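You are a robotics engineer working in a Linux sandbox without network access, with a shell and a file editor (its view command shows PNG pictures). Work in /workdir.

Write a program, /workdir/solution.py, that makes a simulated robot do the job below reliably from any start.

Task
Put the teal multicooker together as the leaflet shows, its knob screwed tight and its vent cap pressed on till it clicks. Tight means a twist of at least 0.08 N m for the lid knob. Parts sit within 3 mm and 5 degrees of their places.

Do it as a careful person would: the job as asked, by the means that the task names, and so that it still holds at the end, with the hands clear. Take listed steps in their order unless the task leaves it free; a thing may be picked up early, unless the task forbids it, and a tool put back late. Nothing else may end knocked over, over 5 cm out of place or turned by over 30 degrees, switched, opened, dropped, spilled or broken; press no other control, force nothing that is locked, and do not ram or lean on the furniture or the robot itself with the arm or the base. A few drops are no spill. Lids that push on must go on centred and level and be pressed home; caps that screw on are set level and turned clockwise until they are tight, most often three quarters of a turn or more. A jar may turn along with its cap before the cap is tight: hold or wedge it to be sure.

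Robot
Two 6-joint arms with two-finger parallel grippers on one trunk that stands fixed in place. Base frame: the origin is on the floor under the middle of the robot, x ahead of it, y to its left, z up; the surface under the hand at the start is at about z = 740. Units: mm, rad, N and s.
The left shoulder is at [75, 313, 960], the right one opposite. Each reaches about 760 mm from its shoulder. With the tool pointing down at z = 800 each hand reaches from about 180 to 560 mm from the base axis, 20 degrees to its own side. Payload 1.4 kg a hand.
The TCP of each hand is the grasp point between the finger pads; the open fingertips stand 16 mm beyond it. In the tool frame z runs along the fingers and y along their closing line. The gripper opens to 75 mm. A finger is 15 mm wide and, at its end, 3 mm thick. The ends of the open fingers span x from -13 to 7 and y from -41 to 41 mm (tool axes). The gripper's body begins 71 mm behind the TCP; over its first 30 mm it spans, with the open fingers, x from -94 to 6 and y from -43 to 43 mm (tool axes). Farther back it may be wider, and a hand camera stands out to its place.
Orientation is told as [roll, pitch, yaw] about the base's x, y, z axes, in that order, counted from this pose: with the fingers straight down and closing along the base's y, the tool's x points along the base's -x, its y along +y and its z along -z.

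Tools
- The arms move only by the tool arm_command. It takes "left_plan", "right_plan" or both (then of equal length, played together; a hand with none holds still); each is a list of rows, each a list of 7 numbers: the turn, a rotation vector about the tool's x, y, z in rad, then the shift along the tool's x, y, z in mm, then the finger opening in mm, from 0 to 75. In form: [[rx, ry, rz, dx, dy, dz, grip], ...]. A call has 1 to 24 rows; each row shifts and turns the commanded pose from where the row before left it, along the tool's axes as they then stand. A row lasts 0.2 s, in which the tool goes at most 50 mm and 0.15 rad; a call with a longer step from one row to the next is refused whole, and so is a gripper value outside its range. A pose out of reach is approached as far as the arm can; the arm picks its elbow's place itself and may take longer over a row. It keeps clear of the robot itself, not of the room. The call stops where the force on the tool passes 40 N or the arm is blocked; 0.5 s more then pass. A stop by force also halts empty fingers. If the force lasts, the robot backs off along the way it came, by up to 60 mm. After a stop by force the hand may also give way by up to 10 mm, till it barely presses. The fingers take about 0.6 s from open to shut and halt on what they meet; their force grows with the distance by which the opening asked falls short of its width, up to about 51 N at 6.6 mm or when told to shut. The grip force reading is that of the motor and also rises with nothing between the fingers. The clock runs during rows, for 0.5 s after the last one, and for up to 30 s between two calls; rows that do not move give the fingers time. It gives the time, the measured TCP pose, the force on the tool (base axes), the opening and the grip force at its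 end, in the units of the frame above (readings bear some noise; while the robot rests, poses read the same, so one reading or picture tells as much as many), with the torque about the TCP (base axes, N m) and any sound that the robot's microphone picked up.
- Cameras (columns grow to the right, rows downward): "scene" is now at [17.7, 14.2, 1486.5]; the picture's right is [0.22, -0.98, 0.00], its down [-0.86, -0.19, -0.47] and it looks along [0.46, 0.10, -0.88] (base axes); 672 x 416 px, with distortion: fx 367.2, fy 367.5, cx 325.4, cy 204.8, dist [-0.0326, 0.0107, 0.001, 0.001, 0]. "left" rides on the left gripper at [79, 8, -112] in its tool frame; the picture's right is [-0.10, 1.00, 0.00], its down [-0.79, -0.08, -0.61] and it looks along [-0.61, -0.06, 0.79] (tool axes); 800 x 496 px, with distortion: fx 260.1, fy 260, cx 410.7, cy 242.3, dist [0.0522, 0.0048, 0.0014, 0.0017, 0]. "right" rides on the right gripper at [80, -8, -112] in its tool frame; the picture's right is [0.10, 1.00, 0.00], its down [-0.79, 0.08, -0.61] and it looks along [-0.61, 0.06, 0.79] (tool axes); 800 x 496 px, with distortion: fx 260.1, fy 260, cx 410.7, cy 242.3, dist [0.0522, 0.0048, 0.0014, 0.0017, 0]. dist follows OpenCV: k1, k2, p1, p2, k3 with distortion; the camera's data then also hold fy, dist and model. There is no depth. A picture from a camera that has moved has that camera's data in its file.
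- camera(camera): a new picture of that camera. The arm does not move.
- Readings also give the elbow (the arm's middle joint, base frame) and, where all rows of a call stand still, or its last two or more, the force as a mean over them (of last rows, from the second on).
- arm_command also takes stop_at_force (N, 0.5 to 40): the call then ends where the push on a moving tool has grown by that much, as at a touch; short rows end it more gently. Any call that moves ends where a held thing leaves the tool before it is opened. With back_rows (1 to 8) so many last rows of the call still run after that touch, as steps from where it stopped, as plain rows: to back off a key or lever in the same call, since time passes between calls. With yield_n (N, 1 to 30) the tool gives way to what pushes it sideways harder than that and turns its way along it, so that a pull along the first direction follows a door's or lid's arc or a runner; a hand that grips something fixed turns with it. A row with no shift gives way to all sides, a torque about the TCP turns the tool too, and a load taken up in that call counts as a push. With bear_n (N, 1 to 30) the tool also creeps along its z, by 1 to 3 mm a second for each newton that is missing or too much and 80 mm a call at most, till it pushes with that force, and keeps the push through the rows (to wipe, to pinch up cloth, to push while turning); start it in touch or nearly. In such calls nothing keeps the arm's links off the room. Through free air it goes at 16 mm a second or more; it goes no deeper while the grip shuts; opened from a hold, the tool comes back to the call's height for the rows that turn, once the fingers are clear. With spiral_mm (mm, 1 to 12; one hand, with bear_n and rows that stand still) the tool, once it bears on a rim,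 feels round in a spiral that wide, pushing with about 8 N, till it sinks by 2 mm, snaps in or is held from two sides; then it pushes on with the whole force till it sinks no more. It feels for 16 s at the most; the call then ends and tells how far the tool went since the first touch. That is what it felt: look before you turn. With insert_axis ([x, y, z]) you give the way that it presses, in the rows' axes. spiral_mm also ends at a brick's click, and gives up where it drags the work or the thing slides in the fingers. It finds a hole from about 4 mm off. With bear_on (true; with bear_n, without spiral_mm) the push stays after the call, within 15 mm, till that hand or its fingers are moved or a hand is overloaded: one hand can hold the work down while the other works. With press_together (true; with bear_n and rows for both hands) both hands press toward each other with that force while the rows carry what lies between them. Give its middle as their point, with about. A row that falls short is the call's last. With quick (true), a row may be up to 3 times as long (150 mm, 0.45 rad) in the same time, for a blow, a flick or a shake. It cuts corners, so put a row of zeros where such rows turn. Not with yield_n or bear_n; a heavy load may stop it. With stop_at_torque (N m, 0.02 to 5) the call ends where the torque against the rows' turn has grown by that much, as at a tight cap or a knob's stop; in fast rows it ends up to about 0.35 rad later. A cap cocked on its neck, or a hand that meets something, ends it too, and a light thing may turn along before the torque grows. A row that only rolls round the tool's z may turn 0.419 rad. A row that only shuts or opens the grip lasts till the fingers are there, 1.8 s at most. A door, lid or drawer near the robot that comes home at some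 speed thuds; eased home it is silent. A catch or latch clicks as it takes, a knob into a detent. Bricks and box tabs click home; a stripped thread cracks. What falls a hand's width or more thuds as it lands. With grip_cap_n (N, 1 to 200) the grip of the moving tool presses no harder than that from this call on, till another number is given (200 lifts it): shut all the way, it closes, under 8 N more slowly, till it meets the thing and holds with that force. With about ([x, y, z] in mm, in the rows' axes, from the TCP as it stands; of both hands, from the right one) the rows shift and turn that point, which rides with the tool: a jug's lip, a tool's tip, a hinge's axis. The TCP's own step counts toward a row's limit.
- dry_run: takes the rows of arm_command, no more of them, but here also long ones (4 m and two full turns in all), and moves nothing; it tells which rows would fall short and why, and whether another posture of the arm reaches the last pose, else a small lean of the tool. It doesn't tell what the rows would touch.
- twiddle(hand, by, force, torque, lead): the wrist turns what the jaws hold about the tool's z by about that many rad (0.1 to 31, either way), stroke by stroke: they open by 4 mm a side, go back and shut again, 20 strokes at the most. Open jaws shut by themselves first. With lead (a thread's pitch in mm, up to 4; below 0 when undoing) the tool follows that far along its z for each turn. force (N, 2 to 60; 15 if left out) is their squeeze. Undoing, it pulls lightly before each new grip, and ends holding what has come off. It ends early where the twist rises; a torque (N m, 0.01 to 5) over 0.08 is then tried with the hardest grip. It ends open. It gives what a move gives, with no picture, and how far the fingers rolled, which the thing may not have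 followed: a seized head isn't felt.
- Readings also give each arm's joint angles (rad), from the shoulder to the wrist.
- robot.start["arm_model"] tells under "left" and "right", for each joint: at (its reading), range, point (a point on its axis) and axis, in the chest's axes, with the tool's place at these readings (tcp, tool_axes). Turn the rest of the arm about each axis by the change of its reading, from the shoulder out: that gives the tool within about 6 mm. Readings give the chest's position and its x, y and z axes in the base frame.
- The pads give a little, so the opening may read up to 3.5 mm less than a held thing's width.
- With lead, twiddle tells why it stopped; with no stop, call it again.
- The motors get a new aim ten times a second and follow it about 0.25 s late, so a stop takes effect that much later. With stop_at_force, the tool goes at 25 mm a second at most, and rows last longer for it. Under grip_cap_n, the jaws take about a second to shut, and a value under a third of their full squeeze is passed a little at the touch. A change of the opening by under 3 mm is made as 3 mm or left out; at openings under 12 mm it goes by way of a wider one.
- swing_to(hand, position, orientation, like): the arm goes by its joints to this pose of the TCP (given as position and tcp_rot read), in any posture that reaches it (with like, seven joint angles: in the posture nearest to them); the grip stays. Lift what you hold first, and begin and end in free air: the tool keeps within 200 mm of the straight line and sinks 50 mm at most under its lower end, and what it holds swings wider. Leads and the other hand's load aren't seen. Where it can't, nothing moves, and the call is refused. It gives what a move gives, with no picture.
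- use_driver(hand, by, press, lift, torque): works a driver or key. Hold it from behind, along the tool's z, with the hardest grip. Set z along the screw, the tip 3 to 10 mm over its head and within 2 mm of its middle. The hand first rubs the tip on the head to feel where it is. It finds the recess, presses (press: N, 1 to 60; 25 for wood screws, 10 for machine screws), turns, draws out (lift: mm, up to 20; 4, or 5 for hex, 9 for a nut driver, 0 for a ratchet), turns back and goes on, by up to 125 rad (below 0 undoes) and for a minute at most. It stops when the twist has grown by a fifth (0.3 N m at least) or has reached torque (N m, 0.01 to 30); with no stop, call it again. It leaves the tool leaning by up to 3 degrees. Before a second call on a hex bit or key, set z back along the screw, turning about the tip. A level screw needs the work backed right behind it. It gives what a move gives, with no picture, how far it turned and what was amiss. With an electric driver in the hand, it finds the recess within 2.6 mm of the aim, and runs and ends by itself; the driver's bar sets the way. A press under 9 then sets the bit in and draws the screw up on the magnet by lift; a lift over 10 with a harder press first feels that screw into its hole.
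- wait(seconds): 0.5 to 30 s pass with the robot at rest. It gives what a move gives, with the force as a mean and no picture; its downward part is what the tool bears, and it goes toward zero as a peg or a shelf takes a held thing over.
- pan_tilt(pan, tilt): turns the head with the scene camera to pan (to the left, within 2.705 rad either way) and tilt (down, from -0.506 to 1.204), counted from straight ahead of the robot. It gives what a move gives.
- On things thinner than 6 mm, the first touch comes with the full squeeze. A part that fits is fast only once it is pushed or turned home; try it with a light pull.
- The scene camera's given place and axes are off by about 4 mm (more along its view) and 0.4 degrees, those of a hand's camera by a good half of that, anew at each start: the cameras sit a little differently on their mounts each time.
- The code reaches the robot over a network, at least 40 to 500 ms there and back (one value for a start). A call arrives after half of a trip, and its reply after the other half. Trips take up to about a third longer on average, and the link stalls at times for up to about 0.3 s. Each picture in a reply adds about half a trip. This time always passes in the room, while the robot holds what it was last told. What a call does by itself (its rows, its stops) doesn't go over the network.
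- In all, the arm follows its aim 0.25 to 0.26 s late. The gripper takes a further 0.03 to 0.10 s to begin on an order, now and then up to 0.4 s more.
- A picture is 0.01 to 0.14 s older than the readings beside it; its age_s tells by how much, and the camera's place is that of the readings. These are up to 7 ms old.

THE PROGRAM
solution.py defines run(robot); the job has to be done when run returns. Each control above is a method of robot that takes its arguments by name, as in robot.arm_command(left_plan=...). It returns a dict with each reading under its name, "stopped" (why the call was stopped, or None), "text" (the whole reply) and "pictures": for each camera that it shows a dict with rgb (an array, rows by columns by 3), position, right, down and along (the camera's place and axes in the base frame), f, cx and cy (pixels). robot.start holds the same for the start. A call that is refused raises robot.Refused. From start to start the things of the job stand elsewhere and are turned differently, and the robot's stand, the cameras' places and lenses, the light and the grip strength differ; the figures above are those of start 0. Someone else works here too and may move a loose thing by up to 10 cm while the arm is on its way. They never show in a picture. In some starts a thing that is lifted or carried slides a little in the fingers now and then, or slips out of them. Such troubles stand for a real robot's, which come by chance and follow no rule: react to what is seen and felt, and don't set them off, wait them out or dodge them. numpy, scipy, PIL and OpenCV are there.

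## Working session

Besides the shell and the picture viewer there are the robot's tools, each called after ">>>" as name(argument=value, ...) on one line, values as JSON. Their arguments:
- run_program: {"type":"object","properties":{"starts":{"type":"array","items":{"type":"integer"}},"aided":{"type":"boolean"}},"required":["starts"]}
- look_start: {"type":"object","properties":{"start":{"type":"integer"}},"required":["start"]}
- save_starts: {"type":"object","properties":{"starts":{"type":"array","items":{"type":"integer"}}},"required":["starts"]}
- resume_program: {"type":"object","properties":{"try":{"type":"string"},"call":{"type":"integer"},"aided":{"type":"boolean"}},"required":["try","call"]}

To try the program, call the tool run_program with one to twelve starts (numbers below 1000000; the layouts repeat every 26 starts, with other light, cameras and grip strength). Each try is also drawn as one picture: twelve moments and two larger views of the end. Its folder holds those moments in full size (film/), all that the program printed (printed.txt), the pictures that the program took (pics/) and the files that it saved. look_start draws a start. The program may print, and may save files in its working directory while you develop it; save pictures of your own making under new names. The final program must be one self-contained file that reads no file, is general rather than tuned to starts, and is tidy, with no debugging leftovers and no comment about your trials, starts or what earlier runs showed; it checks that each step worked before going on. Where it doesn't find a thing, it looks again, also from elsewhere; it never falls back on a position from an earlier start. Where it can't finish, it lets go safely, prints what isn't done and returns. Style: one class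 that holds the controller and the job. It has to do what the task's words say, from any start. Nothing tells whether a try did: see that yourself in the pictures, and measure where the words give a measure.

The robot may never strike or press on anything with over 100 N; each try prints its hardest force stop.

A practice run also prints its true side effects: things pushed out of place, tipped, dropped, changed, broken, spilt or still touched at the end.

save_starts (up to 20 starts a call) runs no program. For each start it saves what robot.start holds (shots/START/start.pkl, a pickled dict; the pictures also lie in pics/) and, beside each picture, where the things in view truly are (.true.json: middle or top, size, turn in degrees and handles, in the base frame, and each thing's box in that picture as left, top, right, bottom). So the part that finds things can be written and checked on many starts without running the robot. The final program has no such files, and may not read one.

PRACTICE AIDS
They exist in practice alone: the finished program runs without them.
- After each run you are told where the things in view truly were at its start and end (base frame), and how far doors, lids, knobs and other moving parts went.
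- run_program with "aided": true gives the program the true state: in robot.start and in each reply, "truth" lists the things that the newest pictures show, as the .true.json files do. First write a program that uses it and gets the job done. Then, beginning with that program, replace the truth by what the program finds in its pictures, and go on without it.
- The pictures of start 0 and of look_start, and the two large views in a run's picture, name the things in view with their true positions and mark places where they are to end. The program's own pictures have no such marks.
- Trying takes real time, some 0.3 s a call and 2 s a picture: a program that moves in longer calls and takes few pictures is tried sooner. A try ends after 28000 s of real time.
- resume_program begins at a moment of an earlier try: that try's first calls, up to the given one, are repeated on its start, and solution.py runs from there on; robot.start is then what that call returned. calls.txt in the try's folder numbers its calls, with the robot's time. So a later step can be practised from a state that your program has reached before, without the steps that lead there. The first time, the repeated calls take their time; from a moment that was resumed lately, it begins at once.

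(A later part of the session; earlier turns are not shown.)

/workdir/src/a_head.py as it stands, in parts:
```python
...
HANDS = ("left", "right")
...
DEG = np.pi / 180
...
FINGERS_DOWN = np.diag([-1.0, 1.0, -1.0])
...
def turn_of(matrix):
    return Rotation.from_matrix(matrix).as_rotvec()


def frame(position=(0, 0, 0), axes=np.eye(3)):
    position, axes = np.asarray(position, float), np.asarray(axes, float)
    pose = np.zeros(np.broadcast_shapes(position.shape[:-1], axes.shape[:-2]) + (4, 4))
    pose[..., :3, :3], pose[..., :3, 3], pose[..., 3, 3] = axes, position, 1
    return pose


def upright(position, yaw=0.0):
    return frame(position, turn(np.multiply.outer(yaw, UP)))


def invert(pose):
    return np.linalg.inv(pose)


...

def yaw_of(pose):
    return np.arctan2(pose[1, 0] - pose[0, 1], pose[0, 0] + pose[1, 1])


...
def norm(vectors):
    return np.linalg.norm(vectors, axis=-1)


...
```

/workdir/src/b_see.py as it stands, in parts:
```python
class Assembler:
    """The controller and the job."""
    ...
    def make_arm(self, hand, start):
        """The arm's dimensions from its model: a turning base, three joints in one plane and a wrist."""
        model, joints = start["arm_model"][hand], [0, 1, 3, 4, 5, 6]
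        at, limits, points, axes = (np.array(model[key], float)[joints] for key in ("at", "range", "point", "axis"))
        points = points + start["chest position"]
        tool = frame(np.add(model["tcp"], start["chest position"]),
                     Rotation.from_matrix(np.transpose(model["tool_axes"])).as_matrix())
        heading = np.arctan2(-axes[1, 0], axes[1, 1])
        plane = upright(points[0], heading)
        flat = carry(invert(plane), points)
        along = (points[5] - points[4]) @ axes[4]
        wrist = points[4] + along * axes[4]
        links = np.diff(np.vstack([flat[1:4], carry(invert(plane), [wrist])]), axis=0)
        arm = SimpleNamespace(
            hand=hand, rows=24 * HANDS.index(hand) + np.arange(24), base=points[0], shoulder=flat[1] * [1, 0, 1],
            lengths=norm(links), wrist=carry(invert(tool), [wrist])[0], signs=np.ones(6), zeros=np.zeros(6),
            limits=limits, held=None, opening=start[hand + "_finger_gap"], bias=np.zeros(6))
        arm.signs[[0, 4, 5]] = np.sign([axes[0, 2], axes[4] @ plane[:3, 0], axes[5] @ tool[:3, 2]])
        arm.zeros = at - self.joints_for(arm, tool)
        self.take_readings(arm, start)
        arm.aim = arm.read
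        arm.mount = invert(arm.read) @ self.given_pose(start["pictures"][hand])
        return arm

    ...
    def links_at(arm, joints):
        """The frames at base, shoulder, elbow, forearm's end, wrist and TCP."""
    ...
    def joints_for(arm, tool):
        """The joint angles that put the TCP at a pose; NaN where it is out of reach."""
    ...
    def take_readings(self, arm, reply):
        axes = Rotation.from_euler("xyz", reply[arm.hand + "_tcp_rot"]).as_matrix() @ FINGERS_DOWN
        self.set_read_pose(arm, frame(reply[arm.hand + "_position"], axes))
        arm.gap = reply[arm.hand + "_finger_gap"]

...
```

View /workdir/start0/pics/000_scene.png

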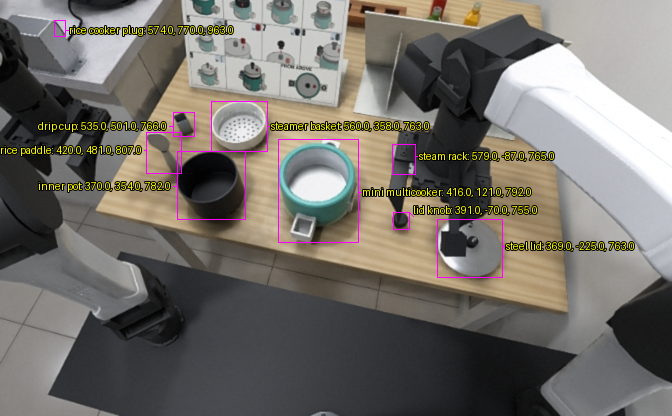

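```bash
cd /workdir && cat layouts.txt && cat dev/base.py dev/lib.py dev/p5.py && ls runs/009_start0 runs/009_start0/pics | head -40
```

```text
0 [238.6, 488.5, 989.0] [263.0, -76.4, 1020.9] [0.22, 1.077] [  17.7   14.2 1486.5] 260.1 367.2
     mini multicooker [416.0, 121.0, 792.0] [250.0, 165.0, 105.0] -3.0 0 {}
     inner pot [370.0, 354.0, 782.0] [131.0, 131.0, 85.0] -100.0 0 {}
     steam rack [579.0, -87.0, 765.0] [115.0, 115.0, 50.0] -85.0 0 {}
     steamer basket [560.0, 358.0, 763.0] [134.0, 134.0, 46.0] -98.0 0 {}
     steel lid [369.0, -225.0, 763.0] [138.0, 138.0, 46.0] 4.0 0 {}
     drip cup [535.0, 501.0, 766.0] [30.0, 30.0, 52.0] -135.0 0 {}
     rice paddle [420.0, 481.0, 807.0] [26.0, 45.0, 135.0] -163.0 0 {}
     vent cap [545.0, -249.0, 749.0] [20.0, 20.0, 18.0] 138.0 0 {}
     lid knob [391.0, -70.0, 755.0] [34.0, 34.0, 30.0] 120.0 0 {}
     rice cooker plug [574.0, 770.0, 963.0] [36.0, 40.0, 43.0] 90.0 89 {}
1 [334.1, 209.6, 989.3] [261.5, -80.6, 989.8] [0.202, 0.995] [  23.3   14.2 1492.1] 260.1 282.1
     mini multicooker [500.0, 148.0, 792.0] [250.0, 165.0, 105.0] 4.0 0 {}
     inner pot [425.0, 359.0, 782.0] [131.0, 131.0, 85.0] -77.0 0 {}
     steam rack [635.0, -114.0, 765.0] [115.0, 115.0, 50.0] -106.0 0 {}
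     steamer basket [619.0, 361.0, 763.0] [134.0, 134.0, 46.0] -35.0 0 {}
     steel lid [461.0, -156.0, 763.0] [138.0, 138.0, 46.0] -16.0 0 {}
     drip cup [375.0, 493.0, 766.0] [30.0, 30.0, 52.0] -80.0 0 {}
     rice paddle [443.0, 542.0, 807.0] [26.0, 45.0, 135.0] 55.0 0 {}
     vent cap [680.0, 1.0, 749.0] [20.0, 20.0, 18.0] 158.0 0 {}
     lid knob [514.0, -349.0, 755.0] [34.0, 34.0, 30.0] -16.0 0 {}
2 [233.8, 494.3, 1029.5] [260.6, -82.4, 988.9] [0.253, 1.066] [  17.9   16.5 1487.2] 260.1 304.1
     mini multicooker [387.0, 113.0, 792.0] [250.0, 165.0, 105.0] 103.0 0 {}
     inner pot [364.0, 380.0, 782.0] [131.0, 131.0, 85.0] -87.0 0 {}
     steam rack [581.0, 27.0, 765.0] [115.0, 115.0, 50.0] -179.0 0 {}
     steamer basket [573.0, 352.0, 763.0] [134.0, 134.0, 46.0] -89.0 0 {}
     steel lid [354.0, -171.0, 763.0] [138.0, 138.0, 46.0] -17.0 0 {}
     drip cup [504.0, 500.0, 766.0] [30.0, 30.0, 52.0] -60.0 0 {}
     rice paddle [363.0, 546.0, 807.0] [26.0, 45.0, 135.0] 37.0 0 {}
     vent cap [508.0, -81.0, 749.0] [20.0, 20.0, 18.0] 34.0 0 {}
     lid knob [550.0, -196.0, 755.0] [34.0, 34.0, 30.0] -1.0 0 {}
3 [269.9, 452.7, 987.9] [284.5, -174.6, 989.7] [0.024, 0.894] [  30.6    1.9 1499.5] 260.1 282.9
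     mini multicooker [525.0, 34.0, 792.0] [250.0, 165.0, 105.0] -7.0 0 {}
     inner pot [431.0, 326.0, 782.0] [131.0, 131.0, 85.0] 97.0 0 {}
     steam rack [618.0, -186.0, 765.0] [115.0, 115.0, 50.0] -41.0 0 {}
     steamer basket [614.0, 289.0, 763.0] [134.0, 134.0, 46.0] -124.0 0 {}
     steel lid [441.0, -186.0, 763.0] [138.0, 138.0, 46.0] 176.0 0 {}
     drip cup [376.0, 202.0, 766.0] [30.0, 30.0, 52.0] 64.0 0 {}
     rice paddle [471.0, 470.0, 807.0] [26.0, 45.0, 135.0] 150.0 0 {}
     vent cap [579.0, -347.0, 749.0] [20.0, 20.0, 18.0] 103.0 0 {}
     lid knob [523.0, -334.0, 755.0] [34.0, 34.0, 30.0] -32.0 0 {}
4 [251.2, 478.1, 988.3] [258.9, -87.2, 989.3] [0.187, 1.031] [  21.1   12.7 1489.6] 260.1 346.5
     mini multicooker [473.0, 136.0, 792.0] [250.0, 165.0, 105.0] -10.0 0 {}
     inner pot [377.0, 373.0, 782.0] [131.0, 131.0, 85.0] 8.0 0 {}
     steam rack [565.0, -176.0, 765.0] [115.0, 115.0, 50.0] 76.0 0 {}
     steamer basket [559.0, 351.0, 763.0] [134.0, 134.0, 46.0] -81.0 0 {}
     steel lid [371.0, -119.0, 763.0] [138.0, 138.0, 46.0] 97.0 0 {}
     drip cup [437.0, 559.0, 766.0] [30.0, 30.0, 52.0] 102.0 0 {}
     rice paddle [521.0, 559.0, 807.0] [26.0, 45.0, 135.0] -94.0 0 {}
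     vent cap [446.0, -257.0, 749.0] [20.0, 20.0, 18.0] 84.0 0 {}
     lid knob [511.0, -332.0, 755.0] [34.0, 34.0, 30.0] 2.0 0 {}
     rice cooker plug [574.0, 770.0, 963.0] [36.0, 40.0, 43.0] 90.0 89 {}
5 [297.3, 410.1, 989.4] [308.6, -245.6, 989.8] [0.014, 1.056] [2.070e+01 9.000e-01 1.488e+03] 260.1 307.7
     mini multicooker [441.0, -10.0, 792.0] [250.0, 165.0, 105.0] 174.0 0 {}
     inner pot [324.0, 348.0, 782.0] [131.0, 131.0, 85.0] -74.0 0 {}
     steam rack [532.0, -295.0, 765.0] [115.0, 115.0, 50.0] -105.0 0 {}
     steamer basket [520.0, 247.0, 763.0] [134.0, 134.0, 46.0] -103.0 0 {}
     steel lid [346.0, -301.0, 763.0] [138.0, 138.0, 46.0] -42.0 0 {}
     drip cup [396.0, 189.0, 766.0] [30.0, 30.0, 52.0] 121.0 0 {}
     rice paddle [498.0, 371.0, 807.0] [26.0, 45.0, 135.0] 46.0 0 {}
     vent cap [554.0, -431.0, 749.0] [20.0, 20.0, 18.0] -113.0 0 {}
     lid knob [444.0, -441.0, 755.0] [34.0, 34.0, 30.0] 52.0 0 {}
class Dev:
    def __init__(s,robot):
        s.r=robot; s.last=robot.start
        s.cmd={h:(np.array(s.last[h+'_position']),rpy(s.last[h+'_tcp_rot'])) for h in ('left','right')}
        s.grip={'left':75,'right':75}
    def pose(s,h): return np.array(s.last[h+'_position']),rpy(s.last[h+'_tcp_rot'])
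    def rows(s,h,p,R,step=40,turn=.12,grip=None):
        p0,Ra=s.cmd[h]; w=vr(Ra.T@R); n=int(max(1,np.ceil(np.linalg.norm(p-p0)/step),np.ceil(np.linalg.norm(w)/turn)))
        out=[]
        g=s.grip[h] if grip is None else grip
        for i in range(n):
            Ri=Ra@rv(w*i/n); out.append([*map(float,w/n),*map(float,Ri.T@(p-p0)/n),g])
        return out
    def go(s,h,p,R=None,grip=None,step=40,turn=.12,**kw):
        p=np.array(p,float); R=s.cmd[h][1] if R is None else R
        rows=s.rows(h,p,R,step,turn,grip)
        for i in range(0,len(rows),24):
            s.last=s.r.arm_command(**{h+'_plan':rows[i:i+24]},**kw)
        s.cmd[h]=(p,R)
        if grip is not None: s.grip[h]=grip
        pp,RR=s.pose(h)
        if getattr(s,'v',0): print(h,'cmd',p.round(1),'err',(pp-p).round(1),np.degrees(vr(RR@R.T)).round(1),'F',s.last[h+'_wrist_force'],s.last['stopped'],list(s.last['pictures']))
        return s.last
import numpy as np, cv2, json, pickle
from scipy.spatial.transform import Rotation as Rot
R0=np.diag([-1.,1,-1])
def rpy(r): return Rot.from_euler('xyz',r).as_matrix()@R0
def torpy(R): return Rot.from_matrix(R@R0).as_euler('xyz')
def rv(v): return Rot.from_rotvec(v).as_matrix()
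def vr(R): return Rot.from_matrix(R).as_rotvec()
def camR(c): return np.array([c['right'],c['down'],c['along']],float).T
def K(c): return np.array([[c['f'],0,c['cx']],[0,c['fy'],c['cy']],[0,0,1.]])
def ray(c,uv):
    p=cv2.undistortPoints(np.array(uv,float).reshape(-1,1,2),K(c),np.array(c['dist'],float)).reshape(-1,2)
    return np.c_[p,np.ones(len(p))]@camR(c).T
def onz(c,uv,z):
    d=ray(c,uv); o=np.array(c['position'],float)
    return o+d*((z-o[2])/d[:,2:3])
def proj(c,P):
    q=(np.array(P,float).reshape(-1,3)-np.array(c['position']))@camR(c)
    x,y=q[:,0]/q[:,2],q[:,1]/q[:,2]; k1,k2,p1,p2,k3=c['dist']; r=x*x+y*y; s=1+k1*r+k2*r*r+k3*r**3
    return np.c_[c['f']*(x*s+2*p1*x*y+p2*(r+2*x*x))+c['cx'],c['fy']*(y*s+p1*(r+2*y*y)+2*p2*x*y)+c['cy']]
def loadpic(path):
    c=json.load(open(path+'.json')); c['rgb']=cv2.imread(path+'.png')[:,:,::-1].copy(); return c
class Kin:
    def __init__(s,m,chest):
        s.i=[0,1,3,4,5,6]
        s.at=np.array(m['at'])[s.i]; s.rng=np.array(m['range'])[s.i]; s.pt=np.array(m['point'])[s.i]+chest; s.ax=np.array(m['axis'])[s.i]
        s.ax/=np.linalg.norm(s.ax,axis=1)[:,None]
        s.tcp=np.array(m['tcp'])+chest; s.R=np.array(m['tool_axes']).T
    def fk(s,q,jac=False):
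        R=np.eye(3); t=np.zeros(3); A=[];P=[]
        for k in range(6):
            A.append(R@s.ax[k]);P.append(R@s.pt[k]+t)
            r=rv(s.ax[k]*(q[k]-s.at[k])); t=t+R@(s.pt[k]-r@s.pt[k]); R=R@r
        p=R@s.tcp+t; Rt=R@s.R
        if jac:
            A=np.array(A);P=np.array(P)
            return p,Rt,np.r_[np.cross(A,p-P).T,A.T],P
        return p,Rt
    def ik(s,p,R,q=None):
        q=s.at.copy() if q is None else np.array(q,float)
        for it in range(60):
            pp,RR,J,_=s.fk(q,True)
            e=np.r_[p-pp,200*vr(R@RR.T)]; J=J*np.r_[1,1,1,200,200,200][:,None]
            if np.abs(e).max()<.05: break
            d=np.linalg.solve(J.T@J+25*np.eye(6),J.T@e); d*=min(1,.4/np.abs(d).max()); q=q+d
        return q,np.abs(e).max(),np.minimum(q-s.rng[:,0],s.rng[:,1]-q)
def run(robot):
    np.set_printoptions(precision=1,suppress=True,linewidth=200)
    d=Dev(robot)
    k=Kin(robot.start['arm_model']['right'],np.array(robot.start['chest position']))
    d.go('right',[300,-60,960],R0)
    d.go('left',[300,130,1130],rv([0,0,-1.57])@rv([0,-1.0,0])@R0)
    def pic():
        robot.camera(camera='left'); r=d.last; print('POSE',json.dumps([r['right_position'],r['right_tcp_rot'],r['right_finger_gap'],r['left_position'],r['left_tcp_rot'],r['right_joint angles']]))
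    pic()
    d.go('right',[300,-60,960],rv([0,0,-1.1])@R0,grip=30); pic()
    d.go('left',[300,150,1220],rv([0,0,-1.57])@rv([0,-1.0,0])@R0); pic()
    d.go('left',[250,400,1000],R0)
    d.go('right',[300,-60,960],R0,grip=75)
    R=rv([0,0,.6])@rv([0,-.25,0])@R0; p=np.array([420,-50,950.])
    d.go('right',p,R)
    qd=k.ik(p,R)[0]
    def q(): return k.ik(*d.pose('right'))[0]
    print('staircase, all joints together')
    for s in [0,4,8,12,16,20,16,12,8,4,0,-4,-8,-12,-16,-20,-16,-12,-8,-4,0]:
        pp,RR=k.fk(qd+s/1000); d.go('right',pp,RR); print(s,1000*(q()-qd))
    d.last=robot.wait(seconds=3); print('wait',1000*(q()-qd))
    print('integral')
    for dz in [-20,-40,-45,-30]:
        t=p+[0,0,dz]; qt=k.ik(t,R)[0]; off=np.zeros(6); o=[]
        for i in range(6):
            d.go('right',*k.fk(qt+off)); e=qt-q(); off+=e; o.append(d.pose('right')[0]-t)
        print(dz,*o,1000*off)
    print('press')
    R=rv([0,0,.6])@rv([0,-.5,0])@R0
    d.go('right',[470,-180,850],R,grip=0)
    for z in [770,760,750,740,730,720,710,730,750,770]:
        d.go('right',[470,-180,z],R,step=10); qc=k.ik(*d.cmd['right'])[0]; qq=q(); J=k.fk(qq,True)[2]
        F=np.r_[d.last['right_wrist_force'],np.array(d.last['right_torque'])*1000]
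        print(z,d.pose('right')[0],1000*(qc-qq),J.T@F/100,F[:3],d.last['stopped'])
    d.go('right',[470,-180,850],R)
runs/009_start0:
calls.txt
film
film.png
pics
printed.txt
solution.py

runs/009_start0/pics:
000_left.json
000_left.png
000_right.json
000_right.png
000_scene.json
000_scene.png
003_left.json
003_left.png
006_left.json
006_left.png
008_left.json
008_left.png
```

```bash
cd /workdir && sed -n 1,80p runs/009_start0/printed.txt | cut -c1-200 | tail -70; cat runs/009_start0/calls.txt | head -20
```

```text
POSE [[300.6, -59.6, 963.3], [0.0, -0.007, 0.0], 75.0, [264.7, 342.8, 1043.2], [-0.203, -0.376, -0.541], [0.703, 0.386, 0.0, 1.429, 1.323, 1.576, 0.703]]
POSE [[298.4, -59.5, 958.5], [-0.003, 0.002, -1.092], 29.6, [264.7, 342.9, 1043.3], [-0.203, -0.376, -0.541], [0.66, 0.218, 0.0, 1.669, 1.258, 1.569, 1.752]]
POSE [[299.1, -60.2, 958.8], [-0.004, 0.001, -1.094], 29.6, [265.6, 343.3, 1045.3], [-0.197, -0.379, -0.543], [0.658, 0.218, 0.0, 1.669, 1.258, 1.569, 1.752]]
staircase, all joints together
0 [ 4.  -6.8 10.5 -4.7  3.3  4.9]
4 [ 3.8 -5.9  9.9 -3.9  3.2  4.7]
8 [ 3.9 -1.7 13.   1.7  4.5  6.8]
12 [ 8.4  7.9 15.2  6.9  4.2  6.2]
16 [11.5  9.2 24.4  5.5  6.3  7.4]
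20 [16.6 11.2 23.8 16.5 17.9 21.2]
16 [18.  12.1 20.3 19.  17.8 20.6]
12 [12.7 14.4 15.2 14.6 12.3 12.5]
8 [12.9  9.3 14.7  3.3 15.3 15.5]
4 [9.  9.  1.9 4.2 8.1 4.9]
0 [7.8 7.4 2.6 2.1 8.3 5.7]
-4 [ 1.7  2.5 -2.3 -1.1  3.2  4.6]
-8 [ 0.2 -3.1 -7.  -5.   3.1 -3.8]
-12 [ -9.3  -6.  -11.4 -11.6  -6.1  -8.2]
-16 [-10.2 -12.3  -9.7 -16.   -7.8 -13.8]
-20 [-14.2 -19.7 -11.6 -22.6 -13.6 -12.8]
-16 [-13.  -19.   -9.5 -23.5 -13.6 -12.6]
-12 [ -9.1 -19.4  -4.4 -21.1  -8.  -10.8]
-8 [-8.2 -9.4 -8.6 -7.9 -9.1 -8. ]
-4 [-5.1 -9.3 -5.8 -6.  -7.3 -8.9]
0 [-0.7 -3.2  0.9 -0.7 -4.4 -1.6]
wait [-0.7 -3.3  1.6 -1.2 -5.4 -1.7]
integral
-20 [-0.1  0.8  0.7] [-1.1  0.5 -1.2] [-0.4 -0.6 -0.7] [-0.2 -0.6 -0.6] [ 1.5 -0.4 -0.4] [ 0.   0.4 -0.4] [-2.1 -0.6 -9.4  8.9 -4.8 -3. ]
-40 [-0.1  1.2  3.1] [ 0.  -0.7  0.7] [-0.9  0.4 -1.9] [ 1.3  0.5 -0.7] [-0.9 -1.  -2.9] [-0.1 -0.6 -1.3] [-1.3 -9.9  4.6 -5.7 -1.6  1.6]
-45 [ 0.2  0.6 -0.4] [ 0.2  0.6 -0.5] [-1.1 -0.4 -1.5] [-0.7 -1.1  0. ] [1.6 1.6 0.2] [ 0.7 -0.3  0.1] [ 0.8 -3.5 -3.   9.6  4.7  2.7]
-30 [ 0.4 -0.1 -1.5] [-0.1 -0.1 -1. ] [-0.2  0.4  0.5] [-0.2  0.4  0.4] [-0.2  0.3  0.2] [-0.3 -1.3  0.8] [-0.8  0.9 -3.1 -0.7 -1.5  1.7]
press
770 [ 471.8 -179.5  773.1] [-1.5  7.5 -0.4  2.7 -4.  -1.2] [-0.8 -3.1 -3.5 -1.4  0.3 -0. ] [0.6 0.  0.6] None
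760 [ 471.1 -179.9  762.4] [-1.3  7.1 -2.8  3.5 -4.5 -0.7] [-2.3 -1.2  2.1  1.8  1.1 -0.3] [-0.8 -0.8  0.8] None
750 [ 471.7 -179.8  758.2] [-0.6 23.2 -2.1 -9.5 -3.  -0.6] [  3.8 -18.9   5.    7.5  -2.3   1.7] [-5.8 -0.6  7.4] None
740 [ 471.4 -179.3  757.7] [ -2.   50.8  -0.6 -38.4  -3.6  -1.9] [  1.4 -36.9  -4.8   5.5  -1.4   1.1] [-5.9 -1.3 12.2] None
730 [ 471.2 -178.3  756.6] [ -2.8  76.2   2.1 -67.9   0.7  -0.7] [ -3.5 -51.9   4.5  15.3  -0.5   0.2] [-11.6  -4.5  19.1] None
720 [ 471.4 -178.2  756. ] [  -2.4  102.9    5.6 -100.5    1.3   -3.4] [ -2.5 -79.6 -14.5   9.5  -1.7   0.4] [-10.8  -4.   25.7] None
710 [ 471.3 -179.4  754.7] [   2.1  129.5    5.6 -131.     7.1    0.3] [ -0.  -99.5  -7.6  18.5  -3.3   1.4] [-17.2  -5.2  33.8] None
730 [ 471.8 -180.1  756.8] [  3.8  73.9   9.9 -79.3   6.   -1.8] [  1.8 -55.7 -11.5   5.5  -2.    1.4] [-7.5 -1.6 17.6] None
750 [ 471.5 -178.4  758.3] [  0.2  19.4   8.1 -23.4   7.2  -1.4] [ -3.  -16.9  -5.    0.8   1.   -0.7] [-1.5 -1.3  5.1] None
770 [ 468.4 -179.3  766.2] [ 0.1 -9.1 -2.6  6.5  6.4 -1.7] [ 2.9  5.1  2.9  0.4 -1.4  0.1] [-0.1  0.6 -1.4] None
1 1.0 s arm_command
2 3.0 s arm_command
3 3.0 s camera
4 5.8 s arm_command
5 5.9 s camera
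6 6.7 s arm_command
7 6.8 s camera
8 7.8 s arm_command
9 10.3 s arm_command
10 12.3 s arm_command
11 13.1 s arm_command
12 13.9 s arm_command
13 14.7 s arm_command
14 15.4 s arm_command
15 16.2 s arm_command
16 17.0 s arm_command
17 17.8 s arm_command
18 18.5 s arm_command
19 19.3 s arm_command
20 20.2 s arm_command
```

```bash
cd /workdir && cat > src/e_move.py <<'EOF'

    # -------------------------------------------------------------- moving
    # arm.aim is the command in joint angles. It runs ahead of the readings by what friction holds
    # back, by what a push needs, and by a bias that is learnt from each move's miss.

    STIFFNESS = np.array([80e3, 80e3, 80e3, 10e3, 10e3, 10e3])
    FRICTION = 0.0035

    def call(self, control, **arguments):
        reply = getattr(self.robot, control)(**arguments)
        for arm in self.arms.values():
            self.take_readings(arm, reply)
        return reply

    def send(self, arm, path, pace=28.0, **options):
        """Leads the command through joint angles, at about so many mm a row. Returns the last reply."""
        corners = np.vstack([arm.aim, path])
        fine = along(corners, np.linspace(0, 1, 12 * len(corners) - 11))
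        steps = self.steps_between(arm, fine)
        gone = np.r_[0, np.cumsum(np.maximum(norm(steps[:, 3:]), 330 * norm(steps[:, :3])) + 1e-9)]
        time = np.linspace(0, 1, int(gone[-1] / pace) + 2)
        eased = time - 0.55 * np.sin(2 * np.pi * time) / (2 * np.pi)
        joints = along(fine, np.interp(eased * gone[-1], gone, np.linspace(0, 1, len(fine))))
        rows = [[*map(float, step), float(arm.opening)] for step in self.steps_between(arm, joints)]
        for first in range(0, len(rows), 24):
            reply = self.call("arm_command", **{arm.hand + "_plan": rows[first:first + 24]}, **options)
            if reply["stopped"] or "short" in reply["text"]:
                arm.aim, arm.bias, arm.way = arm.joints, np.zeros(6), np.zeros(6)
                return reply
        arm.aim = corners[-1]
        return reply

    def steps_between(self, arm, joints):
        poses = self.links_at(arm, joints)[:, 5]
        steps = invert(poses[:-1]) @ poses[1:]
        return np.c_[turn_of(steps[:, :3, :3]), steps[:, :3, 3]]

    def park_joints(self, arm):
        side = 1 - 2 * HANDS.index(arm.hand)
        return self.joints_for(arm, upright((205, side * 330, 1050), side * 10 * DEG) @ frame(axes=FINGERS_DOWN))
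EOF
python3 - <<'EOF'
import re
p='/workdir/src/a_head.py'; s=open(p).read()
s=s.replace('''def yaw_of(pose):''','''def along(corners, shares):
    """Points on the line through the corners (rows), from share 0 at the first to 1 at the last."""
    return np.array([np.interp(shares, np.linspace(0, 1, len(corners)), column) for column in corners.T]).T


def yaw_of(pose):''')
open(p,'w').write(s)
p='/workdir/src/b_see.py'; s=open(p).read()
s=s.replace("arm.aim = arm.read","arm.aim, arm.way = arm.joints, np.zeros(6)")
open(p,'w').write(s)
EOF
cat > dev/rec.py <<'EOF'


# ---- development hooks
import pickle, sys, traceback
np.set_printoptions(precision=1, suppress=True, linewidth=220)


class Recorder:
    def __init__(self, robot):
        self.robot, self.Refused = robot, robot.Refused
        self.start = robot.start
        self.log = [("start", {}, self.slim(robot.start))]

    def slim(self, reply):
        r = dict(reply)
        r["pictures"] = {k: {a: b for a, b in v.items() if a != "rgb"} for k, v in r.get("pictures", {}).items()}
        return r

    def __getattr__(self, name):
        def call(**kw):
            reply = getattr(self.robot, name)(**kw)
            self.log.append((name, kw, self.slim(reply)))
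            return reply
        return call

    def save(self):
        pickle.dump(self.log, open("log.pkl", "wb"))
EOF
cat > dev/p6.py <<'EOF'


def run(robot):
    rec = Recorder(robot)
    A = Assembler(rec)
    for arm in A.arms.values():
        arm.opening = 75
        q = A.park_joints(arm)
        r = A.send(arm, [q])
        print(arm.hand, q * 100, (arm.joints - q) * 1000, r["stopped"])
    print(r["text"])
    A.call("pan_tilt", pan=0.05, tilt=1.02)
    for c in ("scene", "left", "right"):
        rec.camera(camera=c)
    for arm in A.arms.values():
        side = 1 - 2 * HANDS.index(arm.hand)
        arm.opening = 40
        q = A.joints_for(arm, upright((330, side * 230, 990), -side * 15 * DEG) @ frame(axes=FINGERS_DOWN))
        r = A.send(arm, [q])
        print(arm.hand, q * 100, (arm.joints - q) * 1000, r["stopped"])
        rec.camera(camera=arm.hand)
    rec.save()
EOF
cat > mk.sh <<'EOF'
#!/bin/bash
# usage: mk.sh [dev files...]  (no args: final program)
cd /workdir && cat src/[a-y]_*.py "$@" > solution.py && python3 -m py_compile solution.py && wc -l solution.py
EOF
chmod +x mk.sh && ./mk.sh dev/rec.py dev/p6.py
```

```text
887 solution.py
```

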